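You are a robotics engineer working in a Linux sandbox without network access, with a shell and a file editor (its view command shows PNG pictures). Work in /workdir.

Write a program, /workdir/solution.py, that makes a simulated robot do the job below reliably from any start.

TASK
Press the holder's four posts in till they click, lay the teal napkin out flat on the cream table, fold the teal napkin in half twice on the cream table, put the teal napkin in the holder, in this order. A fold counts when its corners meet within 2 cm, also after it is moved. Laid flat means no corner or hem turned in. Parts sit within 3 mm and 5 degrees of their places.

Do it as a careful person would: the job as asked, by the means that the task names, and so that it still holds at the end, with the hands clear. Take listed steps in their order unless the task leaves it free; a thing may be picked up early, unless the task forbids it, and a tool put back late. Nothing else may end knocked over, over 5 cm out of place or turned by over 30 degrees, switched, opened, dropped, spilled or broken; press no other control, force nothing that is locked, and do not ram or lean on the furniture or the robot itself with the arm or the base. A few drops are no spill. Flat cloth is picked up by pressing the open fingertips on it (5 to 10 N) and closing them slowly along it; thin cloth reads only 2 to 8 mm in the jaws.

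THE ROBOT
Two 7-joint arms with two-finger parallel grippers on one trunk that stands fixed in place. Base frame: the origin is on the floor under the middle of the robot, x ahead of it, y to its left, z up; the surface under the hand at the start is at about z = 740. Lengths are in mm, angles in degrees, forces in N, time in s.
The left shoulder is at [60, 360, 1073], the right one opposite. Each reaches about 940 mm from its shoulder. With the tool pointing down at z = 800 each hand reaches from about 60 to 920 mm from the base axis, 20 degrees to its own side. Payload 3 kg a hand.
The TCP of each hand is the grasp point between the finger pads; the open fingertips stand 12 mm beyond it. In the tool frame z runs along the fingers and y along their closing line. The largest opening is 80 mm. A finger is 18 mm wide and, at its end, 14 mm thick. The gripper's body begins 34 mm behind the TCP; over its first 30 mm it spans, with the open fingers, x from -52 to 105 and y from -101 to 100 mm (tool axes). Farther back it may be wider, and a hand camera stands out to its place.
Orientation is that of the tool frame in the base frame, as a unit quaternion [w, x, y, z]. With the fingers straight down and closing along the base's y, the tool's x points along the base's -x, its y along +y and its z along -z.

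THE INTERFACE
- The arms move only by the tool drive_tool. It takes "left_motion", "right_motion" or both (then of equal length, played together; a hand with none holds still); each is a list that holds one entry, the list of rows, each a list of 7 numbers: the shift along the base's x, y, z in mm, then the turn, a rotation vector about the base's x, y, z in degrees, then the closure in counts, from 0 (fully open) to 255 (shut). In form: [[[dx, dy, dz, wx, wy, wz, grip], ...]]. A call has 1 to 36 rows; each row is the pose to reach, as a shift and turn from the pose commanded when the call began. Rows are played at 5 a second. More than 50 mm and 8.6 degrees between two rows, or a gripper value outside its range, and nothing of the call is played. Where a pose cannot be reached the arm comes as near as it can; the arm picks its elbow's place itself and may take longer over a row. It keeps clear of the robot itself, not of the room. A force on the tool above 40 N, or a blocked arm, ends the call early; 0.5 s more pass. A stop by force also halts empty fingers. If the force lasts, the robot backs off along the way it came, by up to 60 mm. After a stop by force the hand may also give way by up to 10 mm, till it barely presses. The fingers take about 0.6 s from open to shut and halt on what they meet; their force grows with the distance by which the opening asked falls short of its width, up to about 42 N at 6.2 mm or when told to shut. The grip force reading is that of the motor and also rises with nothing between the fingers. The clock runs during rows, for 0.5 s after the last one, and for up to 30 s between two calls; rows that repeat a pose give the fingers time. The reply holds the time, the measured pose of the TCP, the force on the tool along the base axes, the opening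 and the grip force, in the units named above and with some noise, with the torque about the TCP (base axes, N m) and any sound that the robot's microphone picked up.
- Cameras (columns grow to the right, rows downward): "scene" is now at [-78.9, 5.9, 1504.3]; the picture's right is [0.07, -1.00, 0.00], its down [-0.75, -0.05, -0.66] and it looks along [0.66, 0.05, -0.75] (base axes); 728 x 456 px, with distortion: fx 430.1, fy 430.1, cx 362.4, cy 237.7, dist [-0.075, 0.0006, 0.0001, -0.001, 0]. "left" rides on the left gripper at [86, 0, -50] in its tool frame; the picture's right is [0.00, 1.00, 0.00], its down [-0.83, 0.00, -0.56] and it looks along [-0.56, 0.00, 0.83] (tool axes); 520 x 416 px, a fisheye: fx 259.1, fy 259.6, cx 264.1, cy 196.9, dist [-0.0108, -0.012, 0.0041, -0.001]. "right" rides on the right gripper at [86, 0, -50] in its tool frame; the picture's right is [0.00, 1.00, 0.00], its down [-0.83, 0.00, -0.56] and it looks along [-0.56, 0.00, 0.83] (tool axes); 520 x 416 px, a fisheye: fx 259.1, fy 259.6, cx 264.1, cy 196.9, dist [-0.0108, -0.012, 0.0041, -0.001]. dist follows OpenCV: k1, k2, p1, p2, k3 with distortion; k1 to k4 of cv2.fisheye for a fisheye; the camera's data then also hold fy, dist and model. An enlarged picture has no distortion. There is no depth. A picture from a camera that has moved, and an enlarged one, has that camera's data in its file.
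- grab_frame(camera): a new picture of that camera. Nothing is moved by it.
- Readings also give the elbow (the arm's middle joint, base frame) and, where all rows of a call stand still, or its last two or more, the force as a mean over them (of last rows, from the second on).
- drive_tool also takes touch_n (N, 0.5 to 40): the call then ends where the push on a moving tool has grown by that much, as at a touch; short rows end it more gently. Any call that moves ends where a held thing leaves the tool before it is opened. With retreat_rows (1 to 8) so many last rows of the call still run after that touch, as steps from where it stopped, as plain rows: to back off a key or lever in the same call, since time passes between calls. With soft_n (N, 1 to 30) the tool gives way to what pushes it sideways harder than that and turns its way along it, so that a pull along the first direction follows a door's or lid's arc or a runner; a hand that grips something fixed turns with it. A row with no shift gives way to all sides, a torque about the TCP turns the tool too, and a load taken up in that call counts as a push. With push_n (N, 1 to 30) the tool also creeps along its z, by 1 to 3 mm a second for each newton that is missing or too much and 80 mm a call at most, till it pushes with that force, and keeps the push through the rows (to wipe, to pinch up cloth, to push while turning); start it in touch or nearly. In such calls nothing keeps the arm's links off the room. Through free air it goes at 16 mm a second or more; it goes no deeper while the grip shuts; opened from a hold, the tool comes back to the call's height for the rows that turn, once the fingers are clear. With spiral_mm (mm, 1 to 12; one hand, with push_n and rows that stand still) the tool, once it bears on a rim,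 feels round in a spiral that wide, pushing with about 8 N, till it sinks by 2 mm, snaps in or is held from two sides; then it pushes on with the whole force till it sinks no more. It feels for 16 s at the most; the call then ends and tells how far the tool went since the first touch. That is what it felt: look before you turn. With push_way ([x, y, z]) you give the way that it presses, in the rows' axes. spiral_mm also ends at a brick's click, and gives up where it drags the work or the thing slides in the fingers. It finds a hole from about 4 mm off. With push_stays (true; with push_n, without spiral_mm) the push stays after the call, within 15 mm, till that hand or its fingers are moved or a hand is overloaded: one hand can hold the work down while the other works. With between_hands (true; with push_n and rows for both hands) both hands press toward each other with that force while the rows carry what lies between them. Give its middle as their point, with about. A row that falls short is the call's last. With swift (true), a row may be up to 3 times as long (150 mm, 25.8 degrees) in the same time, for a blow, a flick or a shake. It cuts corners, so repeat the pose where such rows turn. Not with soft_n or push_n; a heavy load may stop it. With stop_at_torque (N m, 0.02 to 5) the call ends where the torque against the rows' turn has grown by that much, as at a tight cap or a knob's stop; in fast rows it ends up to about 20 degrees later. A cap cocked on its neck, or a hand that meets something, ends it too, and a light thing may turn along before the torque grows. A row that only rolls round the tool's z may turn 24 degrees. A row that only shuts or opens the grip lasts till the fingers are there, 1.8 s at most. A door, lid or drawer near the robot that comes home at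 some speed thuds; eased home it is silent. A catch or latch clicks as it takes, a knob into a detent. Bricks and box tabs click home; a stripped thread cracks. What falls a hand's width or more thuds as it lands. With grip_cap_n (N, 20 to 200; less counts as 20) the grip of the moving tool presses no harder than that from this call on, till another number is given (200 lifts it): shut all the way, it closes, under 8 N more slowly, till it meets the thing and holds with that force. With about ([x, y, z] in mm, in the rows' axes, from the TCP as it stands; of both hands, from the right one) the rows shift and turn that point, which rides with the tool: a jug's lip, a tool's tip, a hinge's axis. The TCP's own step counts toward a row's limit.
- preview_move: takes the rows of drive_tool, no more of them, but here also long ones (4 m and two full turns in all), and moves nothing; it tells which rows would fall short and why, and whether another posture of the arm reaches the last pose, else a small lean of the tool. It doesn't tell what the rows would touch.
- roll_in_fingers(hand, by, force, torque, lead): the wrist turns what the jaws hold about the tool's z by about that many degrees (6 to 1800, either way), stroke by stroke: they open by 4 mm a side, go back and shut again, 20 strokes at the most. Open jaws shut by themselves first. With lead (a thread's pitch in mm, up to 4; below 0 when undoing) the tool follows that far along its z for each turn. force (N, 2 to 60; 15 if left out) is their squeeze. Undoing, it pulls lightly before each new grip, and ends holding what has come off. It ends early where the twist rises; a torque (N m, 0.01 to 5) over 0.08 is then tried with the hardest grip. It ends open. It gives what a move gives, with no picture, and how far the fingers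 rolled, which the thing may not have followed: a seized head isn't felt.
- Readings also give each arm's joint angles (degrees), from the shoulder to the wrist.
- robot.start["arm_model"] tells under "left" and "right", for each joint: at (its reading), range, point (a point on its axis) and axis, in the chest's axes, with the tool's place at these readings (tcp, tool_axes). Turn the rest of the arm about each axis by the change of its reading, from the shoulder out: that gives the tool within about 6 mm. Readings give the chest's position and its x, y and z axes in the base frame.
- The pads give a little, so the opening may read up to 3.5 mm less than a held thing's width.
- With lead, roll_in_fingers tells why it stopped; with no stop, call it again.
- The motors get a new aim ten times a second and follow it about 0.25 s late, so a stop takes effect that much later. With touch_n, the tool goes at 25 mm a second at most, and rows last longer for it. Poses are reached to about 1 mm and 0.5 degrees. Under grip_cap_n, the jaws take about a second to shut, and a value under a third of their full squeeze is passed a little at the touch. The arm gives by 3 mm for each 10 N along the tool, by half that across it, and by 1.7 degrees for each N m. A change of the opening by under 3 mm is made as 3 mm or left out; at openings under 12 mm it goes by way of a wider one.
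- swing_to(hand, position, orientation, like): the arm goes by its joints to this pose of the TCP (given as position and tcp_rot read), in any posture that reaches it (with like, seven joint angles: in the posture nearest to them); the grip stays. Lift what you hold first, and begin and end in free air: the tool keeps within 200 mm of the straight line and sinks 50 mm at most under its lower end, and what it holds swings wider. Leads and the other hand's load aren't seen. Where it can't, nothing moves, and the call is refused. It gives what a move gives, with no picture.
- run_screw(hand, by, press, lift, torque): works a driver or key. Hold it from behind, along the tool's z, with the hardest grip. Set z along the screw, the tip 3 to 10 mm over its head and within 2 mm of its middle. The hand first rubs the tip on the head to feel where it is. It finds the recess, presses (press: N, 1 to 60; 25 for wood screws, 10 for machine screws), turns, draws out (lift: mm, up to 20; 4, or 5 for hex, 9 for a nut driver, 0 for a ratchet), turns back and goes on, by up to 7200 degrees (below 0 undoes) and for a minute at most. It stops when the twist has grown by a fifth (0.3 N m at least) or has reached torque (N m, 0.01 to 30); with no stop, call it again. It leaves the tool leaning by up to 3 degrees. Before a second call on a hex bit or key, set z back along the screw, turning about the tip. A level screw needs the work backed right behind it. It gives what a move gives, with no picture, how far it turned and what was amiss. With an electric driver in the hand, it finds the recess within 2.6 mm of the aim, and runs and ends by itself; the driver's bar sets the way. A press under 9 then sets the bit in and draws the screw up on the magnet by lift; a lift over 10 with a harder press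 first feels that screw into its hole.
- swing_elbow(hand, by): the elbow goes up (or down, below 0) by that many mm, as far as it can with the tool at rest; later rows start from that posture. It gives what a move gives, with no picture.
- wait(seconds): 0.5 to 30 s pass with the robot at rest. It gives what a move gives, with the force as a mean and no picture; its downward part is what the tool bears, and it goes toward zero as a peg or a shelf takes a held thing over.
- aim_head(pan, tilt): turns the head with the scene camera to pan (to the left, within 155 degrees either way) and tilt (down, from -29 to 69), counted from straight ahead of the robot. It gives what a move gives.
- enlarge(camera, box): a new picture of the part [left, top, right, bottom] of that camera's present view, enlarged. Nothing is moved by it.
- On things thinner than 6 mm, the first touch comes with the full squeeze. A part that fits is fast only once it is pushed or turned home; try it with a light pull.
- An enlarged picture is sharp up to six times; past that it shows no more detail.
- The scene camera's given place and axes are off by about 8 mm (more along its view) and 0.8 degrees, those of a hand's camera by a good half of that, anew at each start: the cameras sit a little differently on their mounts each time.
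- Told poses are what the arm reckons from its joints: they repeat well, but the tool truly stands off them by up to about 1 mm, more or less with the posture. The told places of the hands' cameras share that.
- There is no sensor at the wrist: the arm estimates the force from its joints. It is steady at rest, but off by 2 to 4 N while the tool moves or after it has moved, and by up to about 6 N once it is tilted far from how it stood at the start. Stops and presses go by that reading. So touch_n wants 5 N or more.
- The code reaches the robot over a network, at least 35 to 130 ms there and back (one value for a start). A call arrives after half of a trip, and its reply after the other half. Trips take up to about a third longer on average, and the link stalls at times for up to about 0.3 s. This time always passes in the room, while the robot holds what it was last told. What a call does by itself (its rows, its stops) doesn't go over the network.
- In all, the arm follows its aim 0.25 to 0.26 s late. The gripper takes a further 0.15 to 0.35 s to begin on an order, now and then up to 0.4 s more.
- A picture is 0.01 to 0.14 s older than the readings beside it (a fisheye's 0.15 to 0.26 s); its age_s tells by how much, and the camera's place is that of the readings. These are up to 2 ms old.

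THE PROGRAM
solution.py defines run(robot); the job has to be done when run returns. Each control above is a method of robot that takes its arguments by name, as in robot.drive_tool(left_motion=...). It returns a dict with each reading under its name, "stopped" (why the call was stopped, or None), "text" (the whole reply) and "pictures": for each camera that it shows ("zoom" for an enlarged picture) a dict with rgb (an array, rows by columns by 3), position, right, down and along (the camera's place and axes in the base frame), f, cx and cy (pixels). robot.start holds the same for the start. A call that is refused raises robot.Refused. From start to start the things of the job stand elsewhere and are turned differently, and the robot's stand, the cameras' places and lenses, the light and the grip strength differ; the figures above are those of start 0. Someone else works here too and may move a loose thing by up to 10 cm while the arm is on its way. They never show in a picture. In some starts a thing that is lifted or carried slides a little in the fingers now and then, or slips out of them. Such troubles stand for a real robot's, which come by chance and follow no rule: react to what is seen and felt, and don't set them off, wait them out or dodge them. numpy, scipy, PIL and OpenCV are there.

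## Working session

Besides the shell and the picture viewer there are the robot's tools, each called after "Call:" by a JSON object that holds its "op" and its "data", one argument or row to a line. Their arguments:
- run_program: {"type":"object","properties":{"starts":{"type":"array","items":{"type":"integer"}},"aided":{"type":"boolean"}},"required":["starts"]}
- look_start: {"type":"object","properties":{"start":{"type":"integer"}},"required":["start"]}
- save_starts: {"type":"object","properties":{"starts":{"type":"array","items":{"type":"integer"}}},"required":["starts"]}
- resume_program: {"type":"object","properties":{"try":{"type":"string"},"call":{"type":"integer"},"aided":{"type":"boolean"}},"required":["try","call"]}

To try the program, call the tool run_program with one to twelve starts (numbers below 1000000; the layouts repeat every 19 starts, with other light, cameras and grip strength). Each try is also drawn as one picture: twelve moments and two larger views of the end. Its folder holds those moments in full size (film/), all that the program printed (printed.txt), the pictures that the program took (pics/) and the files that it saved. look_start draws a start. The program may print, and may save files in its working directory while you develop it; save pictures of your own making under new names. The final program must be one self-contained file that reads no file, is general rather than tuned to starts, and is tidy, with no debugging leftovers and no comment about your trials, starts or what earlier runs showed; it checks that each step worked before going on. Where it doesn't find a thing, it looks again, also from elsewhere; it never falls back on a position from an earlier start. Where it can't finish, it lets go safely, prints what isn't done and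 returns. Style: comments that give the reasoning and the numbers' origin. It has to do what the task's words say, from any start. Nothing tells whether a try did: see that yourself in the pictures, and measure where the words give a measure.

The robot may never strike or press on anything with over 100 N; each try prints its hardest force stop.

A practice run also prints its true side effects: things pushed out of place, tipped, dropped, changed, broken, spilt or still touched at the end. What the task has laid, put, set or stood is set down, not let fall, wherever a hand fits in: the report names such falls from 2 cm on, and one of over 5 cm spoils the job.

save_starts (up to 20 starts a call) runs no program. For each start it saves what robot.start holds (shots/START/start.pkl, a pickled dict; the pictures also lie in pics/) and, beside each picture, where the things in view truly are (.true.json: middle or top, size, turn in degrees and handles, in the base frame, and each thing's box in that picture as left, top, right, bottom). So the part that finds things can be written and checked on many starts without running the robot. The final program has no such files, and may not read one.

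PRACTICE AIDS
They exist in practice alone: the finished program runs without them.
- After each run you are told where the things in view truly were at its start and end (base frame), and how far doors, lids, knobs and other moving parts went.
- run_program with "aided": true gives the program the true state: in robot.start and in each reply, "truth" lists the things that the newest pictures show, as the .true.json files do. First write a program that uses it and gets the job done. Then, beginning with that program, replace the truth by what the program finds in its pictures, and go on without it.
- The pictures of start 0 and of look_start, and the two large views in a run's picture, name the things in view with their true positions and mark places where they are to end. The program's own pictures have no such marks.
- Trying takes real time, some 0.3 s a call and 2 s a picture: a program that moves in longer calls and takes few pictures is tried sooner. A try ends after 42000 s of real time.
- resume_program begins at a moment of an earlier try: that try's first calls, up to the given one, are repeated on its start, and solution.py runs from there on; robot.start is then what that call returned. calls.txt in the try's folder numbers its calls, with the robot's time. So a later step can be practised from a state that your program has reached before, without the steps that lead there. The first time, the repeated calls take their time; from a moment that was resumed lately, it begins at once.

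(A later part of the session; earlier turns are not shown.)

```bash
cd /workdir && cat src/f_cloth.py
```

```text
# ---- Handling cloth ----

PINCH_JAWS = 44.0           # narrower jaws raise no ridge in a cloth this stiff
PINCH_PUSH = 7.0            # the task gives 5 to 10 N
HEM_INSET, HEM_FOOT = 4.0, 11.0     # a hem is held so far in from it, with so much beyond the outer finger
EDGE_INSET = {"left": 24.0, "right": 14.0}     # from an edge's ends; the corners are at the left one
EDGE_JAWS = {2: 52.0, 4: 66.0}      # by the number of layers; a shorter span would not buckle
HOLDING = 0.9               # one layer reads about 1.8 in the jaws, empty ones up to 0.7
TOUCH_Z = TABLE_Z + TIP     # the TCP with the fingertips on the table
OVER_POSTS = 835.0          # the TCP with the fingertips 10 mm over a post
# A brush, as (way out from a corner's tip, fingertips over the table): low to draw out a ruck,
# then higher to turn a standing flap of 16 mm over by its tip, and down on that flap.
BRUSH = ((-52, 4.5), (-26, 4.5), (-12, 9), (6, 9), (6, 1.5))


class Pinch:
    """Where open jaws come down on the cloth, and the angle across which they close, give or take `slack`.

    The hand shifts by `sweep` as they close; at half the jaws' width one finger stands still and the other rakes.
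    If that one is on the bare table, `step` is the thickness of the cloth under the first.
    """

    def __init__(self, place, angle, jaws=PINCH_JAWS, sweep=(0.0, 0.0), slack=0, push=PINCH_PUSH, step=0.0,
                 tilts=(0, 6, -6, 12, -15, 22, -28)):
        self.place, self.angle, self.jaws, self.slack, self.push = np.array(place), angle, jaws, slack, push
        self.sweep, self.step, self.tilts = np.array(sweep), step, tilts

    def roll(self, opening):
        """The lean that keeps both fingertips down at that opening."""
        return math.degrees(self.step / (max(opening, 12.0) + FINGER[1])) * unit(self.sweep)


def hem_pinch(corner, inward, along):
    """Rakes a single corner along its hem, so that no more than a short foot is left beyond the fingers."""
    return Pinch(corner + HEM_INSET * inward + (PINCH_JAWS / 2 + HEM_FOOT) * along, angle_of(inward),
                 sweep=PINCH_JAWS / 2 * along)


def edge_pinch(corner, inward, along, layers):
    """Pushes the edge of several layers up against a finger that pins them; a pinch on top would take only one."""
    jaws = EDGE_JAWS[layers]
    return Pinch(corner + (jaws / 2 - 6) * inward + EDGE_INSET["left" if along[1] < 0 else "right"] * along, angle_of(along), jaws, jaws / 2 * inward,
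                 push=12.0, step=0.67 * layers, tilts=(10, 5, 0, -5))


class Hold:
    """The hands that hold the cloth, moving as one body; its angle is square to the line between them."""

    def __init__(self, poses, angle=0.0):
        places = [poses[hand].p[:2] for hand in HANDS if hand in poses]
        self.middle, self.gap = np.mean(places, 0), dist(places[0], places[-1])
        self.angle = wrap(angle_of(places[0] - places[-1]) - 90) if len(poses) == 2 else angle
        self.yaws = {hand: pose.yaw - self.angle for hand, pose in poses.items()}
        # Hands that stand close keep their lean along that line, which holds their wrists apart.
        self.splays = {hand: pose.lean @ heading(self.angle + 90) if 0 < self.gap < 220 else 0.0 for hand, pose in poses.items()}

    def poses(self, middle, z, angle):
        """The hands' poses there, leaning along that angle as little as their reach allows; or None."""
        ahead = heading(angle)
        places = {hand: middle + SIDE[hand] * self.gap / 2 * left_of(ahead) for hand in self.yaws}
        # Where a wrist runs out of turn, it twists the cloth a little.
        yaws = {hand: np.clip(np.clip(yaw + angle, *(bearing(hand, places[hand]) + 0.99 * np.array(ROLL_RANGE[hand]))),
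                              yaw + angle - 20, yaw + angle + 20) for hand, yaw in self.yaws.items()}
        for lean in (0, 8, -8, 16, -16, 24, -24, 32, 40, 48, 56):
            poses = {hand: Pose(at(places[hand], z), yaws[hand], lean * ahead + self.splays[hand] * left_of(ahead))
                     for hand in places}
            if all(reaches(hand, pose) for hand, pose in poses.items()):
                return poses
        return None

    def lift_way(self, middle, z, angle):
        """Up by 200 mm at the most, and on in an even turn to that place."""
        low = min(z, TOUCH_Z + 200)
        return [self.poses(self.middle + t * (middle - self.middle), low + t * (z - low),
                           self.angle + t * (angle - self.angle)) for t in np.linspace(0, 1, 5)]


class Hands:
    """Pinches, carries and lets go of the napkin."""

    def __init__(self, room):
        self.room, self.rig = room, room.rig
        self.pinches = {}
        self.raked = {}     # to which side of its heading each hand has raked: 1, -1, or 0 for a plain pinch

    # -- planning --

    @staticmethod
    def apart(poses):
        """Whether the hands' bodies keep 8 mm between them."""
        body = np.vstack([np.reshape(np.meshgrid(*map(np.linspace, low, high, (4, 9, 3))), (3, -1)).T
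                          for low, high in HAND_BOXES])
        return all(np.linalg.norm(own - np.clip(own, low, high), axis=1).min() > 8
                   for own in ((one.p + body @ one.rot.T - other.p) @ other.rot for one, other in itertools.permutations(poses, 2))
                   for low, high in HAND_BOXES)

    def stances(self, hand, pinch):
        """(cost, pose) of the best ways in which a hand can make that pinch."""
        out = []
        for turn in range(-pinch.slack, pinch.slack + 1, 30):
            for half in range(-2, 3):
                yaw = wrap(pinch.angle, 180) + turn + 180 * half
                poses = (tilted(at(pinch.place, self.room.level_at(pinch.place) + dip(tilt)), yaw, tilt)
                         for tilt in pinch.tilts)
                # With the wrist nearly straight the arm misjudges its push, by as much as 60 N.
                pose = next((pose for pose in poses if self.room.clear(hand, pose, pinch.jaws)
                             and wrist_bend(hand, pose) > 24), None)
                if pose is not None:
                    out.append((0.3 * abs(turn) + abs(pose.tilt) + 0.1 * abs(yaw - bearing(hand, pinch.place)), pose))
        return sorted(out, key=lambda option: option[0])[:7]

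    def approach(self, poses):
        """The way to over those poses; the wrists do their turning while the hands are still far apart."""
        def between(hand, along, turned):
            start, end = self.rig.pose(hand), poses[hand].at_height(TRAVEL_Z + 30)
            turn = start.blend(end, turned)
            return Pose(start.blend(end, along).p, turn.yaw, turn.lean)

        return [{hand: between(hand, *shares) for hand in poses} for shares in ((0.3, 0.5), (0.6, 1), (1, 1))]

    def plan(self, pinches, route):
        """The best poses for {hand: pinch} from which `route` finds the hold a clear way; or None."""
        options = itertools.product(*(self.stances(hand, pinch) for hand, pinch in pinches.items()))
        previews = 0
        for option in sorted(options, key=lambda option: sum(cost for cost, _ in option)):
            poses = {hand: pose for hand, (_, pose) in zip(pinches, option)}
            way = self.apart(list(poses.values())) and route(Hold(poses))
            if way and all(way) and all(self.room.clear(hand, pose, 0.0) for stop in way for hand, pose in stop.items()):
                if self.rig.can_follow(self.approach(poses) + [poses] + way):
                    return poses
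                previews += 1
                if previews == 3:
                    break
        return None

    # -- moving --

    def holds(self, hand):
        return self.rig.width(hand) > HOLDING

    def poses(self, hands=None):
        return {hand: self.rig.pose(hand) for hand in hands or self.pinches}

    def shift(self, by, hands=None, **options):
        return self.rig.go({hand: pose.moved(by) for hand, pose in self.poses(hands).items()}, **options)

    def hover(self, pinches, poses):
        """Takes the open hands to over their poses; False if they didn't get there."""
        self.pinches = pinches
        jaws = max(pinch.jaws for pinch in pinches.values())
        way = self.approach(poses)
        self.rig.follow({h: [stop[h] for stop in way] + [pose.at_height(TRAVEL_Z)] for h, pose in poses.items()},
                        speed=225, opening=jaws, rest=1)
        for hand in poses:
            self.room.mind_elbow(hand)
        return all(dist(self.rig.pose(h).p, pose.at_height(TRAVEL_Z).p) < 8 for h, pose in poses.items())

    def descend(self, poses, jaws=None):
        """Comes down to those poses; from a post's height on by touch, since things may have been moved."""
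        self.rig.go({h: pose.at_height(max(min(self.rig.pose(h).p[2], OVER_POSTS), pose.p[2] + 20)) for h, pose in poses.items()},
                    speed=150, opening=jaws)
        self.rig.go(poses, speed=40, touch_n=12)

    def press(self, force, hands):
        """Lets the hands creep down till they push with that force."""
        for _ in range(5):
            self.rig.play({h: [(self.rig.pose(h), self.rig.opening[h])] * 5 for h in hands}, push_n=force, push_way=STRAIGHT_DOWN)
            if min(self.rig.force(hand)[2] for hand in hands) > 0.7 * force:
                break

    def work_jaws(self, opening, shifts, rows, push=0.0):
        """Takes the jaws evenly to an opening while each hand of {hand: shift} shifts level, with that push if any."""
        def row(hand, pose, t):
            pinch, start = self.pinches[hand], self.rig.opening[hand]
            gap = start + t * (opening - start)
            return Pose(pose.p + at(t * shifts[hand], 0), pose.yaw, pose.lean + pinch.roll(min(gap, start)) - pinch.roll(start)), gap

        self.rig.play({h: [row(h, pose, t) for t in [*np.linspace(0, 1, rows + 1)[1:], 1, 1]]
                       for h, pose in self.poses(shifts).items()}, **(dict(push_n=push, push_way=STRAIGHT_DOWN) if push else {}))

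    def pinch(self, poses, jaws=None):
        """From above, presses the fingers on the cloth, closes them and lifts a little; True if all hold."""
        pinches = {hand: self.pinches[hand] for hand in poses}
        push = max(pinch.push for pinch in pinches.values())
        self.raked.update({h: round(unit(pinches[h].sweep) @ heading(pose.yaw + 90)) for h, pose in poses.items()})
        self.descend({h: Pose(pose.p + 10 * UP, pose.yaw, pose.lean + pinches[h].roll(pinches[h].jaws))
                      for h, pose in poses.items()}, jaws)
        self.press(push, poses)
        off = [(self.rig.pose(h).p - poses[h].p) for h in poses]; f = [self.rig.force(h)[2] for h in poses]  # DEV
        self.work_jaws(0.0, {h: pinch.sweep for h, pinch in pinches.items()}, 10, push)
        self.rig.go({h: Pose(self.rig.pose(h).p + 20 * UP, pose.yaw, pose.lean) for h, pose in poses.items()}, speed=60)
        log("  pinch", *poses.values(), "off", *off, "F", np.array(f), "w", [self.rig.width(h) for h in poses], "t", self.rig.now["time_s"])  # DEV
        return all(map(self.holds, poses))

    def carry(self, way, speed, rest=1):
        """Takes the hands through a list of {hand: pose}; True if they get to its end and still hold.

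        A call ends early where a hand loses its hold or an elbow has to dodge, so it goes on from there.
        """
        way = list(filter(None, way))
        for _ in range(4):
            way = [self.poses()] + way
            reply = self.rig.follow({h: [poses[h] for poses in way[1:]] for h in self.pinches}, speed, rest=rest)
            now = self.poses()
            if all(dist(now[h].p, way[-1][h].p) < 8 for h in now):
                return all(map(self.holds, now))
            log("  short", now, [l for l in reply["text"].splitlines() if "out of reach" in l])  # DEV
            if "blocked" in str(reply["stopped"]):
                self.rig.raise_elbow("left")
            elif max(np.linalg.norm(self.rig.force(hand)) for hand in now) > 25:
                break
            detours = [sum(dist(a[h].p, now[h].p) + dist(now[h].p, b[h].p) - dist(a[h].p, b[h].p) for h in now)
                       for a, b in zip(way, way[1:])]
            way = way[int(np.argmin(detours)) + 1:]
        return False

    def draw_taut(self, most, ease):
        """Parts the hands slowly till the cloth pulls, and eases off, or till they are `most` apart."""
        hold = Hold(self.poses())

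        def part(by, **options):
            way = at(left_of(heading(hold.angle)) * by / 2, 0)
            return self.rig.go({h: pose.moved(SIDE[h] * way) for h, pose in self.poses().items()}, **options)

        if len(self.pinches) == 2 and hold.gap < most and part(most - hold.gap, speed=14, touch_n=6)["stopped"]:
            f = [self.rig.force(h)[1] for h in HANDS]  # DEV
            part(-ease, speed=40)
            log("  taut", round(hold.gap), round(Hold(self.poses()).gap), np.array(f), np.array([self.rig.force(h)[1] for h in HANDS]))  # DEV

    def set_down(self):
        """Where a carry has ended early, takes the cloth down to the middle of the lane."""
        if any(self.holds(h) and pose.p[2] > self.room.level_at(pose.p) + TIP + 40 for h, pose in self.poses().items()):
            hold = Hold(self.poses())
            log("  set down", self.poses())  # DEV
            high = max(TRAVEL_Z, *(pose.p[2] for pose in self.poses().values()))
            spot = np.array([self.room.table[0] - 20, self.room.lane])
            self.carry([hold.poses(hold.middle, high, hold.angle), hold.poses(spot - [60, 0], high, hold.angle / 2),
                        hold.poses(spot, OVER_POSTS, 0)], 120)
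            if all(pose.p[2] < OVER_POSTS + 10 for pose in self.poses().values()):
                self.descend({h: pose.at_height(TOUCH_Z + 14) for h, pose in self.poses().items()})

    def rise(self):
        self.shift(40 * UP, speed=70)
        self.rig.go({h: pose.at_height(max(pose.p[2], TRAVEL_Z + 55)) for h, pose in self.poses().items()})

    def let_go(self, way=-1):
        """Opens the jaws and rises. After a rake the finger that stood still does so again; with `way` 1, the other."""
        self.set_down()
        jaws = min(FULL_OPEN, 14 + max(pinch.jaws for pinch in self.pinches.values()))
        self.work_jaws(jaws, {h: way * self.raked[h] * jaws / 2 * heading(pose.yaw + 90) for h, pose in self.poses().items()}, 10)
        if way > 0: probe(self, "open"); self.shift(2 * UP, speed=30); self.shift(at(45 * heading(Hold(self.poses()).angle), 0), speed=30)  # DEV
        self.rise()

    def iron_out(self):
        """From 30 mm up, lays a held hem down and draws its corners out under the outer fingers.

        The hands come down inward, so the feet beyond the fingers trail and cannot tuck under.
        """
        line = left_of(heading(Hold(self.poses()).angle))
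        self.rig.go({h: Pose(at(pose.p[:2] - SIDE[h] * 12 * line, TOUCH_Z + 6), pose.yaw, pose.lean)
                     for h, pose in self.poses().items()}, speed=40)
        self.press(4.0, HANDS)
        probe(self, "down")  # DEV
        jaws = PINCH_JAWS + HEM_FOOT + 3
        self.work_jaws(jaws, {h: SIDE[h] * (12 + jaws / 2) * line for h in HANDS}, 10, 4.0)
        self.rise()

    def heap_aside(self, outline, avoid):
        """Lifts the napkin by a pinch near its middle, but off the places to avoid, and heaps it on open table."""
        spot = self.room.open_spot(130.0)

        def route(hold):
            return [hold.poses(place, TOUCH_Z + z, 0) for place, z in
                    ((hold.middle, 150), (hold.middle, 350), (spot - [50, 0], 350), (spot, 150), (spot + [40, 0], 25))]

        places = [place for place in Chart(outline.middle, 120.0, 20.0).grid(0)[..., :2].reshape(-1, 2)
                  if outline.depth(place) > 20 and all(dist(place, other) > 45 for other in avoid)]
        for place, hand in itertools.product(sorted(places, key=lambda place: dist(place, outline.middle)), HANDS):
            pinches = {hand: Pinch(place, 0, 56.0, slack=90)}
            poses = self.plan(pinches, route)
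            if poses:
                if self.hover(pinches, poses) and self.pinch(poses):
                    self.carry(route(Hold(self.poses())), 120)
                return self.let_go()

    def stroke(self, place, out):
        """(hand, poses) of a brush outward over a corner, begun with the camera over that corner; or None."""
        strokes = []
        for hand, tilt, turn in itertools.product(HANDS, (0, 12, -15, -28), range(-180, 181, 30)):
            way = [tilted(at(place + step * out, TABLE_Z + dip(tilt) + gap), bearing(hand, place) + turn, tilt)
                   for step, gap in BRUSH]
            if all(self.room.clear(hand, pose, 0.0) for pose in (way[0], way[-1])) and reaches(hand, way[0].at_height(TRAVEL_Z + 55)):
                cost = abs(tilt) + 15 * heading(way[0].yaw) @ out + 0.05 * abs(turn) - 10 * SIDE[hand] * out[1]
                strokes.append((cost, hand, way))
        return min(strokes, key=lambda stroke: stroke[0])[1:] if strokes else None

    def brush(self, hand, way):
        """Makes that stroke with shut fingers, and rests on the corner, since a crease gives slowly."""
        self.descend({hand: way[0]}, 0.0)
        self.rig.follow({hand: way[1:]}, speed=25, rest=8, touch_n=12)
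        self.shift(25 * UP, [hand], speed=80)
```

```bash
cd /workdir && cat src/a_core.py
```

```text
import contextlib
import functools
import itertools
import math

import cv2
import numpy as np
from scipy import ndimage, optimize, stats
from scipy.spatial.transform import Rotation
import time, pickle, json  # DEV
np.set_printoptions(precision=1, suppress=True, linewidth=200)  # DEV
def log(*a): open("log.txt", "a").write(" ".join(str(x) for x in a) + "\n")  # DEV

# Lengths are in mm, angles in degrees, forces in N; places are in the base frame.

# ---- The robot, from its description ----
HANDS = ("left", "right")
OTHER = {"left": "right", "right": "left"}
SIDE = {"left": 1.0, "right": -1.0}
SHOULDER = {"left": np.array([60.0, 360.0, 1073.0]), "right": np.array([60.0, -360.0, 1073.0])}
DOWN = np.diag([-1.0, 1.0, -1.0])   # fingers down, hand camera toward the robot
UP = np.array([0.0, 0.0, 1.0])
FULL_OPEN = 80.0
TIP = 12.0                          # the fingertips stand this far beyond the TCP
FINGER = (18.0, 14.0)               # a fingertip's width and thickness
WRIST_BACK, WRIST_OFF = 207.0, 88.0  # the wrist's middle from the TCP (arm model)
UPPER_ARM, FOREARM = 327.0, 393.0   # (arm model)
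ELBOW_MAX_Y = 388.0                 # the elbow bulges by 95 mm, and the wall on the left may stand at 515
ARM_MAX, ARM_MIN = 690.0, 245.0     # shoulder to wrist: 719 stretched, 225 folded, less a margin
ROLL_RANGE = {"left": (-195.0, 105.0), "right": (-105.0, 195.0)}  # last joint, less 14 degrees
MAX_ROWS = 36

TABLE_Z = 740.0


class Trouble(Exception):
    """A step has failed in a way that trying again does not mend."""


# ---- Geometry ----

def unit(v):
    v = np.asarray(v, float)
    return v / max(np.linalg.norm(v), 1e-9)


def heading(deg):
    """The level unit vector at that angle from the base's x."""
    return np.array([math.cos(math.radians(deg)), math.sin(math.radians(deg))])


def angle_of(v):
    return math.degrees(math.atan2(v[1], v[0]))


def wrap(deg, period=360.0):
    return (deg + period / 2) % period - period / 2


def left_of(v):
    return np.array([-v[1], v[0]])


def at(xy, z):
    return np.array([xy[0], xy[1], z], float)


def dist(a, b):
    return float(np.linalg.norm(np.asarray(a, float) - np.asarray(b, float)))


def placed(points, pose):
    """Points of a thing's own plane in the base frame; its pose is (x, y, angle)."""
    u = heading(pose[2])
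    return np.asarray(pose[:2]) + np.asarray(points, float) @ np.array([u, left_of(u)])


def rectangle(length, width):
    return np.array([[-1, -1], [1, -1], [1, 1], [-1, 1]]) * [length / 2, width / 2]


class Pose:
    """A tool pose: the TCP, a yaw about the vertical and a lean.

    At yaw 0 the hand camera looks along +x and the jaws close along y. The
    lean is a level vector: the fingers point that way by its length in degrees.
    Blending these numbers never winds the wrist the long way round.
    """

    def __init__(self, p, yaw=0.0, lean=(0.0, 0.0)):
        self.p, self.yaw, self.lean = np.array(p, float), float(yaw), np.array(lean, float)

    @property
    def rot(self):
        swing, turn = (cv2.Rodrigues(np.radians(v))[0] for v in ([self.lean[1], -self.lean[0], 0], [0, 0, self.yaw]))
        return swing @ turn @ DOWN

    def moved(self, shift):
        return Pose(self.p + shift, self.yaw, self.lean)

    @property
    def tilt(self):
        return float(self.lean @ heading(self.yaw))

    def at_height(self, z):
        return Pose(at(self.p, z), self.yaw, self.lean)

    def blend(self, other, t):
        return Pose(self.p + t * (other.p - self.p), self.yaw + t * (other.yaw - self.yaw),
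                    self.lean + t * (other.lean - self.lean))
    def __repr__(self): return f"<{self.p} yaw {self.yaw:.0f} lean {self.lean}>"  # DEV


def tilted(p, yaw, tilt):
    """A pose tilted about the jaws' closing line, so both fingertips stay level; above 0 the camera dips."""
    return Pose(p, yaw, tilt * heading(yaw))


def dip(tilt):
    """How far under the TCP a tilted finger's lowest edge lies."""
    return TIP * math.cos(math.radians(tilt)) + FINGER[0] / 2 * math.sin(math.radians(abs(tilt)))


def bearing(hand, p):
    """The direction from that hand's shoulder to a place."""
    return angle_of(np.asarray(p)[:2] - SHOULDER[hand][:2])


def wrist_of(hand, pose):
    z = pose.rot[:, 2]
    flange = pose.p - WRIST_BACK * z
    # The wrist's middle lies beside the tool's axis, toward the forearm, which comes from above.
    back = SHOULDER[hand] + 150.0 * UP - flange
    return flange + WRIST_OFF * unit(back - (back @ z) * z)


def elbow_of(hand, wrist):
    """The elbow stands in the arm's upright plane; a hand drawn in sends it back and outward."""
    arm = wrist - SHOULDER[hand]
    length = np.linalg.norm(arm)
    rise = math.asin(arm[2] / length) + math.acos((UPPER_ARM ** 2 + length ** 2 - FOREARM ** 2) / (2 * UPPER_ARM * length))
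    return SHOULDER[hand] + UPPER_ARM * at(math.cos(rise) * unit(arm[:2]), math.sin(rise))


def reaches(hand, pose, spare=0.0):
    """Whether the arm gets there with its last joint in range and its elbow off the wall."""
    wrist, (low, high) = wrist_of(hand, pose), ROLL_RANGE[hand]
    return (ARM_MIN + spare <= dist(wrist, SHOULDER[hand]) <= ARM_MAX - spare
            and low <= pose.yaw - bearing(hand, pose.p) <= high
            and (hand == "right" or elbow_of(hand, wrist)[1] < max(ELBOW_MAX_Y, wrist[1])))


def wrist_bend(hand, pose):
    """The angle between forearm and fingers at a pose within reach."""
    wrist = wrist_of(hand, pose)
    return math.degrees(math.acos(unit(wrist - elbow_of(hand, wrist)) @ pose.rot[:, 2]))


# ---- Cameras ----

class View:
    """A picture with its camera's place, corrected by a mount error (turn, shift in its axes)."""

    def __init__(self, picture, error=np.zeros(6)):
        self.picture, self.rgb = picture, picture["rgb"]
        told = np.array([picture["right"], picture["down"], picture["along"]], float).T
        told = Rotation.from_matrix(told).as_matrix()
        self.axes = told @ Rotation.from_rotvec(error[:3], degrees=True).as_matrix()
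        self.eye = np.asarray(picture["position"], float) + told @ error[3:]
        self.focal = np.array([picture["f"], picture.get("fy", picture["f"])])
        self.middle = np.array([picture["cx"], picture["cy"]])
        self.size = np.array(self.rgb.shape[1::-1])

    def project(self, points):
        """The pixels of points (any shape ending in 3)."""
        c = (np.asarray(points, float) - self.eye) @ self.axes
        k, model = self.picture.get("dist"), self.picture.get("model")
        if model == "fisheye":
            r = np.maximum(np.hypot(c[..., 0], c[..., 1]), 1e-9)
            t = np.arctan2(r, c[..., 2])
            bent = t * (1 + k[0] * t ** 2 + k[1] * t ** 4 + k[2] * t ** 6 + k[3] * t ** 8)
            xy = c[..., :2] * (np.where(t < 1.5, bent, 9.0) / r)[..., None]
        else:
            xy = c[..., :2] / np.maximum(c[..., 2:], 1.0)
            if model == "radial":
                x, y = np.clip(xy[..., 0], -1.5, 1.5), np.clip(xy[..., 1], -1.5, 1.5)
                r2 = x * x + y * y
                gain = 1 + k[0] * r2 + k[1] * r2 ** 2 + k[4] * r2 ** 3
                xy = np.stack([x * gain + 2 * k[2] * x * y + k[3] * (r2 + 2 * x * x),
                               y * gain + k[2] * (r2 + 2 * y * y) + 2 * k[3] * x * y], -1)
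        return xy * self.focal + self.middle

    def rays(self, pixels):
        """Unit directions in the base frame through pixels (n by 2)."""
        xy = (np.asarray(pixels, float).reshape(-1, 1, 2) - self.middle) / self.focal
        k, model = self.picture.get("dist"), self.picture.get("model")
        if model == "fisheye":
            xy = cv2.fisheye.undistortPoints(xy, np.eye(3), np.asarray(k, float))
        elif model == "radial":
            xy = cv2.undistortPoints(xy, np.eye(3), np.asarray(k, float))
        d = np.c_[xy.reshape(-1, 2), np.ones(len(xy))] @ self.axes.T
        return d / np.linalg.norm(d, axis=1, keepdims=True)

    def on_level(self, pixels, z):
        """Where the rays through pixels meet the level plane at height z (n by 2)."""
        d = self.rays(pixels)
        return (self.eye + d * ((z - self.eye[2]) / np.minimum(d[:, 2], -1e-3))[:, None])[:, :2]

    def sample(self, points, image=None):
        """The picture's values at points (rows by columns by 3); 0 outside the picture."""
        uv = self.project(points).astype(np.float32)
        return cv2.remap(self.rgb if image is None else image, uv[..., 0], uv[..., 1], cv2.INTER_LINEAR)


class Chart:
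    """A level map seen from above, with x up and y to the left, `step` mm to a cell."""

    def __init__(self, centre, half, step):
        self.step = step
        self.origin = np.asarray(centre[:2], float) + half
        self.shape = tuple(np.round(np.ones(2) * 2 * half / step).astype(int) + 1)

    def places(self, cells):
        return self.origin - np.asarray(cells, float)[..., ::-1] * self.step

    def cells(self, places):
        """(column, row) of places."""
        return ((self.origin - np.asarray(places, float)[..., :2]) / self.step)[..., ::-1]

    def grid(self, z):
        rows, cols = np.indices(self.shape)
        return np.dstack([self.places(np.dstack([cols, rows])), np.full(self.shape, float(z))])

    def mask(self, polygon):
        out = np.zeros(self.shape, np.uint8)
        cv2.fillPoly(out, [np.round(self.cells(polygon) * 16).astype(np.int32)], 1, shift=4)
        return out > 0


# ---- The robot's calls ----

class Rig:
    """Keeps the latest readings and turns poses into rows."""

    def __init__(self, robot):
        self.robot = robot
        self.now = dict(robot.start)
        self.opening = {h: self.width(h) if self.width(h) > 16 else 0.0 for h in HANDS}
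        self.mount = {c: np.zeros(6) for c in ("scene",) + HANDS}
        self.clicks = 0

    def note(self, reply):
        self.now.update(reply)
        self.clicks += "snap" in str(reply.get("heard"))
        if reply.get("heard"): log("      heard", reply["heard"], self.now["time_s"])  # DEV
        if self.now["left_elbow"][1] > 410: log("      ELBOW", self.now["left_elbow"], self.pose("left"), self.now["left_joint angles"])  # DEV
        return reply

    def width(self, hand):
        return self.now[hand + "_width"]

    def force(self, hand):
        return np.array(self.now[hand + "_wrist_force"], float)

    def rot(self, hand):
        w, x, y, z = self.now[hand + "_tcp_rot"]
        return Rotation.from_quat([x, y, z, w]).as_matrix()

    def pose(self, hand):
        rot, p = self.rot(hand), self.now[hand + "_position"]
        z = rot[:, 2]
        lean = unit(z[:2]) * math.degrees(math.acos(np.clip(-z[2], -1, 1)))
        yaw = angle_of((Pose(p, 0.0, lean).rot @ DOWN).T @ -rot[:, 0])
        middle = bearing(hand, p) + np.mean(ROLL_RANGE[hand])
        return Pose(p, middle + wrap(yaw - middle), lean)

    @staticmethod
    def rows(start, steps):
        """The rows for [(pose, opening), ...] from a start; their turns run on past half a turn."""
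        rows, last = [], np.zeros(3)
        for pose, opening in steps:
            turn = Rotation.from_matrix(pose.rot @ start.rot.T).as_rotvec(degrees=True)
            last = min(turn, turn - 360 * unit(turn), key=lambda option: dist(option, last))
            rows.append([*map(float, pose.p - start.p), *map(float, last),
                         int(np.clip(round(255 * (1 - opening / FULL_OPEN)), 0, 255))])
        return rows

    def can_follow(self, way):
        """Whether the robot's own preview finds a list of {hand: pose} within reach and clear of itself."""
        motions = {hand + "_motion": [self.rows(self.pose(hand), [(poses[hand], 0) for poses in way])]
                   for hand in way[0]}
        try:
            text = self.robot.preview_move(**motions)["text"]
        except self.robot.Refused:
            log("      preview refused")  # DEV
            return False
        if "fall short" in text: log("      preview", text.replace("\n", " | ")[:200])  # DEV
        return "fall short" not in text

    def play(self, steps, **options):
        """Plays {hand: [(pose, opening), ...]}; a stop ends it."""
        starts = {hand: self.pose(hand) for hand in steps}
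        for first in range(0, len(next(iter(steps.values()))), MAX_ROWS):
            motions = {}
            for hand in steps:
                part = steps[hand][first:first + MAX_ROWS]
                motions[hand + "_motion"] = [self.rows(starts[hand], part)]
                starts[hand], self.opening[hand] = part[-1]
            reply = self.note(self.robot.drive_tool(**motions, **options))
            if reply["stopped"]:
                log("      stop:", reply["stopped"][:110], {h: self.pose(h) for h in steps})  # DEV
                break
        return reply

    def follow(self, ways, speed=200.0, opening=None, rest=0, **options):
        """Takes the hands through {hand: [poses]} together, starting and ending gently."""
        ways = {h: [self.pose(h)] + list(w) for h, w in ways.items()}
        legs = len(next(iter(ways.values()))) - 1
        # Each leg's length in rows: five rows a second, at most 45 mm and 7.5 degrees a row.
        spans = [max(max(dist(w[i].p, w[i + 1].p) / min(speed / 5, 45.0),
                         math.hypot(w[i + 1].yaw - w[i].yaw, dist(w[i].lean, w[i + 1].lean)) / 7.0, 1e-3)
                     for w in ways.values()) for i in range(legs)]
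        marks = np.r_[0.0, np.cumsum(spans)]
        count = math.ceil(marks[-1]) + (1 if marks[-1] > 1.5 else 0)
        steps = np.ones(count)
        steps[[0, -1]] = 0.5
        times = np.interp(np.cumsum(steps) / steps.sum() * marks[-1], marks, np.arange(legs + 1))
        rows = {}
        for hand, way in ways.items():
            gap = self.opening[hand] if opening is None else opening
            poses = [way[min(int(t), legs - 1)].blend(way[min(int(t), legs - 1) + 1], t - min(int(t), legs - 1))
                     for t in times]
            rows[hand] = [(pose, gap) for pose in poses + poses[-1:] * rest]
        return self.play(rows, **options)

    def go(self, goals, **options):
        return self.follow({h: [pose] for h, pose in goals.items()}, **options)

    def set_jaws(self, hands, opening, rows=1, rest=2, **options):
        """Takes the jaws to that opening in so many rows, with the hands at rest."""
        return self.play({h: [(self.pose(h), w) for w in [*np.linspace(self.opening[h], opening, rows + 1)[1:]] + [opening] * rest]
                          for h in hands}, **options)

    def swing(self, hand, pose, joints):
        """Goes to a pose by the joints, to the posture nearest to those angles; by rows if that is refused."""
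        x, y, z, w = map(float, Rotation.from_matrix(pose.rot).as_quat())
        try:
            self.note(self.robot.swing_to(hand=hand, position=pose.p.tolist(), orientation=[w, x, y, z],
                                          like=[float(angle) for angle in joints]))
        except self.robot.Refused:
            log("      swing refused")  # DEV
            self.go({hand: pose})

    def raise_elbow(self, hand):
        """Brings an elbow that has dodged outward back over its arm, if it can, with the tool at rest."""
        with contextlib.suppress(self.robot.Refused):
            self.note(self.robot.swing_elbow(hand=hand, by=80.0))

    def wait(self, seconds):
        return self.note(self.robot.wait(seconds=seconds))

    def look(self, camera):
        picture = self.note(self.robot.grab_frame(camera=camera))["pictures"][camera]
        return View(picture, self.mount[camera])

    def enlarge(self, view, points):
        """The part of the head's present view that holds these points, enlarged."""
        pixels = view.project(points)
        box = np.r_[np.maximum(pixels.min(0), 0), np.minimum(pixels.max(0), view.size - 1)]
        reply = self.note(self.robot.enlarge(camera="scene", box=[int(v) for v in box]))
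        return View(reply["pictures"]["zoom"], self.mount["scene"])
# DEV<


def devtruth(rig, name):
    t = rig.now.get("truth") or []
    t = t["things"] if isinstance(t, dict) else t
    return [(x.get("centre"), x.get("tilt"), x.get("yaw")) if "own_corners" not in x else (np.array(x["own_corners"]).astype(int).tolist(), x["lies_open"], x["top_z"]) for x in t if x["name"] == name]
# DEV>
```

```bash
cd /workdir && cat src/c_room.py src/h_main.py src/zdev.py src/z40.py; cat /tmp/t21.py /tmp/off.py
```

```text
# ---- The work place ----

PARK = {"left": Pose([430.0, 380.0, 1250.0]), "right": Pose([430.0, -330.0, 1250.0])}  # out of the head's view
PARK_JOINTS = (0, -33, 0, 124, 0, 89, 0)
HEAD_AIMS = ((8, 44), (20, 52), (-8, 52), (8, 36))     # the first takes in the whole table
TRAVEL_Z = 890.0    # a carried post's foot then clears the other posts and the crumpled napkin (about 830)
POST_JAWS = 32.0    # leaves 9 mm a side round a post
HOLDER_GRIP_Z = 792.0   # the TCP at a seated post: the hand's body is then 13 mm over the others
# The hand's body with its camera, and the wrist above it (tool axes), from the robot's description.
HAND_BODY = np.array([[x, y, z] for x, y in ((-40, -101), (-40, 101), (40, 101), (110, 25), (110, -25), (40, -101))
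                      for z in (-34, -100)] + [[-55, 0, -200], [55, 0, -200], [0, 55, -200], [0, -55, -200]], float)
HAND_BOXES = [((-40, -101, -100), (40, 101, -34)), ((-52, -30, -100), (110, 30, -34))]    # the same as two boxes


class Room:
    """What is known of the table and the rigid things on it, and safe ways round them."""

    def __init__(self, robot):
        self.rig = Rig(robot)
        self.cream = {}
        self.table = self.holder = self.block = None
        self.seated = set()     # the holder's holes that have their posts
        self.in_block = []      # the block's seats that may hold a post
        self.lane = 0.0         # the y along which the napkin is worked
        self.home = None        # where the holder stood before it was slid anywhere

    # -- moving --

    def wall_gap(self, pose):
        """How far the hand stays inside the table's left, far and right edges, where walls and counter stand."""
        body = pose.p + HAND_BODY @ pose.rot.T
        u = heading(self.table[2])
        own = (body[:, :2] - self.table[:2]) @ np.array([u, left_of(u)]).T
        return min(TABLE_SIZE[0] / 2 - own[:, 0].max(), TABLE_SIZE[1] / 2 - np.abs(own[:, 1]).max())

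    def leeway(self, pose, jaws):
        """How far hand and fingers stay from the standing posts and from the holder's and the block's rims.

        These all rise from the table, so where a pose is clear, the way straight down to it is clear too.
        """
        posts = [*placed(HOLES, self.holder)[list(self.seated)], *placed(SEATS, self.block)[list(set(self.in_block))]]
        balls = [(*post, z, BALL_RADIUS) for post in posts
                 for z in np.linspace(HOLDER_Z, POST_FOOT_Z + POST_LENGTH - BALL_RADIUS, 7)]
        # The rims count from 4 mm under their tops, so that fingers may stand on those.
        boxes = placed(rectangle(HOLDER_SIDE, HOLDER_SIDE), self.holder), placed(rectangle(*BLOCK_SIZE), self.block)
        rims = np.vstack([np.linspace(box, np.roll(box, 1, 0), 30).reshape(-1, 2) for box in boxes])
        balls = np.vstack(balls + [np.c_[rims, np.tile([HOLDER_Z - 4, 0.0], (len(rims), 1))]])
        own = (balls[:, :3] - pose.p) @ pose.rot
        span = np.array([FINGER[0] / 2, jaws / 2 + FINGER[1] + 1])
        return min(np.min(np.linalg.norm(own - np.clip(own, low, high), axis=1) - balls[:, 3])
                   for low, high in HAND_BOXES + [(at(-span, -34), at(span, TIP))])

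    def clear(self, hand, pose, jaws):
        """Whether a hand may stand there: within reach, its body off walls and table, and 3 mm off the rigid things."""
        return (reaches(hand, pose) and self.wall_gap(pose) > 0 and min(pose.p[2] + HAND_BODY @ pose.rot[2]) > TABLE_Z + 12
                and (pose.p[2] > TRAVEL_Z or self.leeway(pose, jaws) > 3))

    def pose_at(self, hand, p, prefer=None, turns=range(-180, 181, 5), tilts=(0,), spare=0.0):
        """A pose at p that reach and walls allow, turned and tilted as little as may be; or None."""
        prefer = bearing(hand, p) if prefer is None else prefer
        for tilt in tilts:
            poses = [tilted(p, prefer + turn, tilt) for turn in turns]
            poses = [pose for pose in poses if reaches(hand, pose, spare) and self.wall_gap(pose) > -10]
            if poses:
                return min(poses, key=lambda pose: abs(pose.yaw - prefer) - 4 * min(self.wall_gap(pose), 10))
        return None

    def travel(self, hand, goal, height=TRAVEL_Z, **options):
        """Up, across and down to a pose. False if the hand was stopped or fell short."""
        start = self.rig.pose(hand)
        way = [goal]
        if goal.p[2] < height:
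            way.insert(0, goal.at_height(height))
        if start.p[2] < height - 3:
            way.insert(0, start.at_height(height))
        if dist(start.p[:2], goal.p[:2]) < 25 and abs(start.yaw - goal.yaw) < 10:
            way = [goal]
        reply = self.rig.follow({hand: way}, **options)
        self.mind_elbow(hand)
        return not reply["stopped"] and dist(self.rig.pose(hand).p, goal.p) < 8

    def mind_elbow(self, hand):
        """Untwists the left arm when its elbow, some 70 mm thick, strays toward the wall."""
        if hand == "left" and self.rig.now["left_elbow"][1] > self.table[1] + TABLE_SIZE[1] / 2 - 115:
            pose, joints = self.rig.pose(hand), list(self.rig.now["left_joint angles"])
            joints[0], joints[2] = -bearing(hand, pose.p), 0.0
            self.rig.swing(hand, pose, joints)

    def park(self, hands=HANDS):
        """Takes the hands out of the head's view; by the joints, which also resets the elbows."""
        away = {h: self.rig.pose(h) for h in hands if dist(self.rig.pose(h).p, PARK[h].p) > 10}
        # Such a swing may sink by 50 mm.
        low = {h: pose.at_height(TRAVEL_Z + 55) for h, pose in away.items() if pose.p[2] < TRAVEL_Z + 50}
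        if low:
            self.rig.go(low)
        for hand in away:
            self.rig.swing(hand, PARK[hand], PARK_JOINTS)

    def settle(self, hand, goal):
        """Takes out the millimetre or two by which a long move ends off its goal."""
        for _ in range(3):
            if dist(self.rig.pose(hand).p, goal.p) > 0.5:
                self.rig.go({hand: goal}, rest=1)

    # -- looking --

    def look_from(self, aim):
        """The head's view with that pan and tilt."""
        if dist(self.rig.now["head pan, tilt"], aim) > 1:
            self.rig.note(self.rig.robot.aim_head(pan=aim[0], tilt=aim[1]))
        return self.look("scene")

    def look_closely(self, outline):
        """An enlarged view from the head of that outline on the table."""
        return self.rig.enlarge(self.look("scene"), [at(p, TABLE_Z) for p in outline])

    def look(self, camera):
        view = self.rig.look(camera)
        if camera not in self.cream:
            # Before the table is found: the part ahead of the robot that any table it works at covers.
            area = (placed(rectangle(450, 750), (675, 75, 0)) if self.table is None
                    else placed(rectangle(*TABLE_SIZE), self.table))
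            self.cream[camera] = cream_of(view, area)
        return view

    def find_things(self):
        """Table, holder and block from the head's camera, turning the head if one is missing."""
        for aim in HEAD_AIMS:
            view, cream = self.look_from(aim), self.cream["scene"]
            table = find_table(view, cream)
            holder = None if table is None else find_holder(view, cream, table)
            block = None if holder is None else find_block(view, cream, table, holder)
            if block is not None:
                self.table, self.holder, self.block = table, holder, block
                return view
        raise Trouble("the table, the holder or the posts' block was not found")

    def survey(self):
        """Finds the things, and the cameras' mount errors from the holder's holes seen from several sides."""
        self.park()
        scene = self.find_things()
        sightings = []

        def sight(camera, view):
            holder = find_holder(view, self.cream[camera], self.table)
            if holder is not None:
                holder[2] = self.holder[2] + wrap(holder[2] - self.holder[2], 90)
                if dist(holder[:2], self.holder[:2]) < 60:
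                    sightings.extend((camera, view.picture, k, view.project(at(place, HOLDER_Z)))
                                     for k, place in holes_in(view, holder).items())

        sight("scene", self.rig.enlarge(scene, [at(p, HOLDER_Z) for p in placed(rectangle(400, 400), self.holder)]))
        for hand in HANDS:
            away = heading(bearing(hand, self.holder))
            short = max(0.0, dist(self.holder[:2], SHOULDER[hand][:2]) - 720)
            spot = self.holder[:2] - away * short
            spot[1] = max(spot[1], self.table[1] - TABLE_SIZE[1] / 2 + 150)
            for turn, z in ((40, 950), (-35, 1000), (-115, 1000)):
                self.travel(hand, Pose(at(spot, z), angle_of(away) + turn * SIDE[hand], away * min(short / 8, 15)), rest=1)
                sight(hand, self.look(hand))
            self.park([hand])
        if min(sum(s[0] == camera for s in sightings) for camera in self.rig.mount) < 3:
            return False
        mounts, holder = fit_mounts(sightings, self.holder)
        self.rig.mount.update(mounts)
        self.find_things()
        if dist(holder[:2], self.holder[:2]) < 8:
            self.holder = holder
        return True

    def refind_holder(self):
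        """The holder's pose anew from the head, with its holes keeping their numbers."""
        self.park()
        for aim, loaded in itertools.product(HEAD_AIMS, (False, True)):
            holder = find_holder(self.look_from(aim), self.cream["scene"], self.table, loaded)
            if holder is not None:
                self.holder = np.r_[holder[:2], self.holder[2] + wrap(holder[2] - self.holder[2], 90)]
                return
        raise Trouble("the holder is no longer to be seen")

    def refind_block(self):
        """The block's pose anew from the head, unless the closer look before still agrees with that."""
        self.park()
        block = find_block(self.look_from(HEAD_AIMS[0]), self.cream["scene"], self.table, self.holder)
        if block is not None and dist(block[:2], self.block[:2]) > 18:
            self.block = np.r_[block[:2], self.block[2] + wrap(block[2] - self.block[2], 180)]

    def grip_post(self, hand, pose, foot_z):
        """Shuts the jaws on the upright post near that pose, after a last look; False if it isn't there."""
        self.travel(hand, pose.at_height(foot_z + POST_LENGTH + 47), opening=POST_JAWS, rest=1)
        place, score = find_upright_post(self.look(hand), self.cream[hand], pose.p, foot_z, 16.0)
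        if score < POST_SEEN:
            return False
        pose = Pose(at(place, pose.p[2]), pose.yaw, pose.lean)
        above = pose.at_height(foot_z + POST_LENGTH + TIP + 6)
        self.rig.go({hand: above})
        self.settle(hand, above)
        self.rig.go({hand: pose}, touch_n=8)
        if self.rig.pose(hand).p[2] < above.p[2] - 15:     # past the post's top, so it is between the fingers
            self.settle(hand, pose)
            self.rig.set_jaws([hand], 0.0, rows=2)
        log("  grip", hand, pose, "w", self.rig.width(hand), "t", self.rig.now["time_s"])  # DEV
        if not self.holds_post(hand):
            self.let_go_post(hand)
        return self.holds_post(hand)

    def holds_post(self, hand):
        return abs(self.rig.width(hand) - 2 * POST_RADIUS) < 3.0

    def let_go_post(self, hand):
        self.rig.set_jaws([hand], POST_JAWS, rows=3)
        self.rig.go({hand: self.rig.pose(hand).at_height(TRAVEL_Z)}, speed=150)

    def slide_holder(self, goal, near=10.0, square=5.0):
        """Slides the holder by a seated post to within `near` mm and `square` degrees of a pose."""
        for _ in range(6):
            self.refind_holder()
            self.home = self.holder if self.home is None else self.home
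            log("  slide: holder", self.holder, "goal", goal, devtruth(self.rig, "napkin holder"), "t", self.rig.now["time_s"])  # DEV
            if dist(self.holder[:2], goal[:2]) < near and abs(self.holder[2] - goal[2]) < square:
                return True
            move = next(filter(None, (self.holder_move(hand, self.holder + part * (goal - self.holder))
                                      for part in (1.0, 0.5) for hand in HANDS[::-1])), None)
            if move is None:
                return False
            hand, start, end = move
            if self.grip_post(hand, start, POST_FOOT_Z):
                self.rig.go({hand: end}, speed=60)
                log("    slid", start, end, self.rig.force(hand), self.rig.now[hand + "_ft_torque"])  # DEV
                self.let_go_post(hand)
        return False

    def holder_move(self, hand, goal):
        """(hand, pose at a post, pose at that post's goal), or None.

        A round post turns in the jaws under about 0.25 N m, so the one is taken about which the
        table's friction has the least moment: in line with the shift, or off it to suit the turn.
        """
        shift, turn = goal[:2] - self.holder[:2], goal[2] - self.holder[2]
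        spin = 103.0 ** 2 * math.radians(turn)      # friction acts 103 mm from such a square's middle on average

        def moment(k):
            arms = [placed(HOLES[k], pose) - pose[:2] for pose in (self.holder, goal)]
            return max(abs(spin - left_of(arm) @ shift) for arm in arms)

        for k in sorted(self.seated, key=moment):
            here, there = (at(placed(HOLES[k], pose), HOLDER_GRIP_Z) for pose in (self.holder, goal))
            for swing in sorted(range(-100, 101, 10), key=abs):
                yaw = bearing(hand, here) + swing - turn / 2
                ends = Pose(here, yaw), Pose(there, yaw + turn)
                if all(reaches(hand, pose, 5.0) and self.wall_gap(pose) > 5 for pose in ends):
                    return (hand, *ends)
        return None

    def sight_block(self):
        """Takes the block's exact pose from close by, True if it could; if it has been moved, the head finds it again."""
        for _ in range(3):
            spot = at(self.block, 915.0)
            spot[1] = min(spot[1], self.table[1] + TABLE_SIZE[1] / 2 - 115)
            spot[:2] = within_reach("left", spot, 750.0)
            along = wrap(self.block[2], 180)
            pose = self.pose_at("left", spot, along, tilts=(0, -15))
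            if pose is not None and self.travel("left", pose, rest=1):
                view, cream = self.look("left"), self.cream["left"]
                rough = find_block(view, cream, self.table, self.holder)
                if rough is not None:
                    rough[2] = self.block[2] + wrap(rough[2] - self.block[2], 180)
                    exact = refine_block(view, cream, rough)
                    near = dist(rough[:2], self.block[:2]) < 40
                    self.block = rough if exact is None else exact
                    if exact is not None and near:
                        return True
                    continue
            self.refind_block()
        return False

    def teal_on_table(self, view, camera, chart):
        """The chart's cells where this view shows the napkin."""
        teal = view.sample(chart.grid(TABLE_Z + 1), tints(view, self.cream[camera]))[..., 0] < -0.15
        return teal & seen(view, chart.grid(TABLE_Z)) & chart.mask(placed(rectangle(*TABLE_SIZE), self.table))

    def level_at(self, p):
        """The height of what lies under a place: the holder's top or the table's."""
        outline = placed(rectangle(HOLDER_SIDE, HOLDER_SIDE), self.holder).astype(np.float32)
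        return HOLDER_Z if cv2.pointPolygonTest(outline, (float(p[0]), float(p[1])), False) > 0 else TABLE_Z

    def open_spot(self, radius):
        """A place that both hands reach, with bare table for up to that radius round it."""
        chart = Chart(self.table, np.array([360.0, 510.0]), 5.0)
        bare = (chart.mask(placed(rectangle(*TABLE_SIZE), self.table))
                & ~chart.mask(placed(rectangle(HOLDER_SIDE, HOLDER_SIDE), self.holder))
                & ~chart.mask(placed(rectangle(*BLOCK_SIZE), self.block))
                & ~self.teal_on_table(self.look("scene"), "scene", chart))
        space, places = ndimage.distance_transform_edt(bare) * chart.step, chart.grid(0)[..., :2]
        for hand in HANDS:
            span = np.linalg.norm(places - SHOULDER[hand][:2], axis=-1)
            space[(span > 740) | (span < 430)] = 0
        score = np.minimum(space, radius) - 0.02 * np.linalg.norm(places - self.holder[:2], axis=-1)
        return places[np.unravel_index(score.argmax(), score.shape)]


def within_reach(hand, p, radius):
    """The level place nearest to p that lies within that radius of the hand's shoulder."""
    out = np.asarray(p[:2]) - SHOULDER[hand][:2]
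    return SHOULDER[hand][:2] + unit(out) * min(np.linalg.norm(out), radius)
# ---- The job ----

def run(robot):
    room = Room(robot)
    left_to_do = ["posts pressed in", "napkin laid flat, folded twice and put in the holder"]
    try:
        if not (room.survey() or room.survey()):
            raise Trouble("the holder's holes could not be made out")
        Posts(room).run()
        left_to_do.pop(0)
        log("posts done", room.rig.now["time_s"])  # DEV
        Napkin(room).run()
        left_to_do.pop(0)
    except Trouble as trouble:
        print(f"Not done: {'; '.join(left_to_do)} ({trouble}).")
    if room.home is not None:
        room.slide_holder(room.home)
    room.park()
    Napkin(room).see("end", HOLDER_Z + 6)  # DEV
SAVED=[]
def nap(rig):
    t=rig.now.get('truth') or []; t=t['things'] if isinstance(t,dict) else t
    return next((x for x in t if x['name']=='teal napkin'),None)
def corners(rig):
    n=nap(rig); return None if n is None else np.array(n['own_corners'])
def keep(room,tag,v,camera='scene'):
    SAVED.append(dict(tag=tag,camera=camera,picture=v.picture,mount=room.rig.mount[camera],cream=room.cream[camera],truth=nap(room.rig),table=room.table,holder=room.holder,block=room.block))
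    pickle.dump(SAVED,open('seen.pkl','wb'))
def dump_state(room):
    pickle.dump(dict(mount=room.rig.mount,cream=room.cream,table=room.table,holder=room.holder,block=room.block,home=room.home,lane=room.lane,seated=room.seated),open('state.pkl','wb'))
def restore(room):
    import base64
    s=pickle.loads(base64.b64decode(STATE)); room.rig.mount.update(s.pop('mount')); room.__dict__.update(s); dump_state(room)
def told(rig):
    n=nap(rig)
    if n is None: return ''
    C=np.array(n['own_corners']); d=lambda i,j: round(dist(C[i],C[j]))
    return f"| open {n['lies_open']} top {n['top_z']:.0f} hems {d(0,1)} {d(1,2)} {d(2,3)} {d(3,0)} diag {d(0,2)} {d(1,3)} z {C[:,2].astype(int)}"
def centring(rig,poses,ahead,offset):
    C=corners(rig)
    if C is None: return ''
    C=C[:,:2]; s=C@ahead; lo,hi=C[s<s.mean()],C[s>=s.mean()]; a=left_of(ahead); out=[]
    for h,p in poses.items():
        f=lambda S: np.interp(p.p[:2]@a,*zip(*sorted((c@a,c@ahead) for c in S))) if np.ptp(S@a)>100 else (S@ahead).mean()
        out.append(round(float(p.p[:2]@ahead-(f(lo)+f(hi))/2),1))
    return out,'border ok' if (C[0]-C.mean(0))@offset>0 else 'BORDER WRONG'
HOLDERS=np.array([[604, -82], [653, -169], [452, -187], [489, -148], [570, -197], [602, -277], [557, -118], [490, -12], [662, -166], [627, -216], [660, -147], [669, -214], [530, -87], [694, -195], [519, -75], [468, -175], [546, -122], [789, -148], [729, -228]])
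def K(room): return int(np.argmin(np.linalg.norm(HOLDERS-room.home[:2],axis=1)))
def corner_truth(rig,view,place):
    C=corners(rig)
    if C is None: return ''
    k=int(np.argmin(np.linalg.norm(C[:,:2]-place,axis=1))); out=unit(C[k,:2]-C[:,:2].mean(0))
    return f"c{k} out {(C[k,:2]-place)@out:.0f} z {C[k,2]-740:.0f}"
def near_truth(rig,place,ahead,across):
    C=corners(rig)
    if C is None: return ''
    return [(k,round((c[:2]-place)@ahead),round((c[:2]-place)@across)) for k,c in enumerate(C) if dist(c[:2],place)<45 and c[2]<770]
def probe(H,tag):
    rig=H.rig
    if 'truth' not in rig.now: return
    for h in H.pinches: keep(H.room,tag,rig.look(h),h)
    C=corners(rig)
    if C is None: return
    hold=Hold(H.poses()); F=np.array([at(heading(hold.angle),0),at(heading(hold.angle+90),0),UP]); h=next(iter(H.pinches))
    log('  @'+tag,round(hold.gap),[rig.width(h) for h in H.pinches],[(F@(c-rig.pose(h).p)).round().astype(int).tolist() for c in C])
def run(robot):
    room=Room(robot); restore(room); room.in_block=[1,2,3]; n=Napkin(room); o=n.see('s0')
    n.fold_first(o); probe(n.hands,'after'); o=n.see('f1'); log('misfit',n.strip_misfit(o))
    if o.width<230:
        n.fold_second(o); probe(n.hands,'after'); o=n.see('f2'); log('misfit',n.square_misfit(o))
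        if o.length<240: n.put_in_holder(o)
import sys; sys.path.insert(0,'/tmp')
from off import *
class O:
    def __init__(s,box,length,width): s.box,s.length,s.width=np.array(box),length,width
    side=m.Outline.side
for run,lane,hy in(('055_start11',86,-333),('055_start0',133,-283),('055_start5',74,-333),('055_start2',133,-283),('055_start7',183,-235)):
    R=room_for(run); R.seated={0,1,2,3}; R.lane=lane; n=m.Napkin(R); R.holder=np.array([n.spot[0]+85,hy,0.]); H=n.hands
    def te(o,facing,f,route):
        out,reach=o.side(facing); inward=-out; half=o.side(facing+90)[1]
        al={h:-m.SIDE[h]*np.sign(inward[0])*m.left_of(inward) for h in m.HANDS}
        p=H.plan({h:f(o.box[:2]+reach*out-half*al[h],inward,al[h]) for h in m.HANDS},route); print(run[-7:],o.box.round(),p)
    n.take_edge=te
    for x in (600,660): n.fold_first(O([x,lane,0],372,372))
    for d in(-25,25): n.fold_second(O([n.spot[0]+d,80-d,30],372,186))
    R.holder=np.array([580.,-210,0]); n.load(O([n.spot[0]-15,72,30],186,186))
import sys,pickle,numpy as np
sys.path.insert(0,'/workdir/src')
from dev import load_mod
m=load_mod()
def room_for(run):
    s=pickle.load(open(f'/workdir/runs/{run}/state.pkl','rb'))
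    r=m.Room.__new__(m.Room); r.__dict__.update(s); r.in_block=[]
    class R:
        def pose(self,h): return m.PARK[h]
        def can_follow(self,w): return True
    r.rig=R(); return r
```

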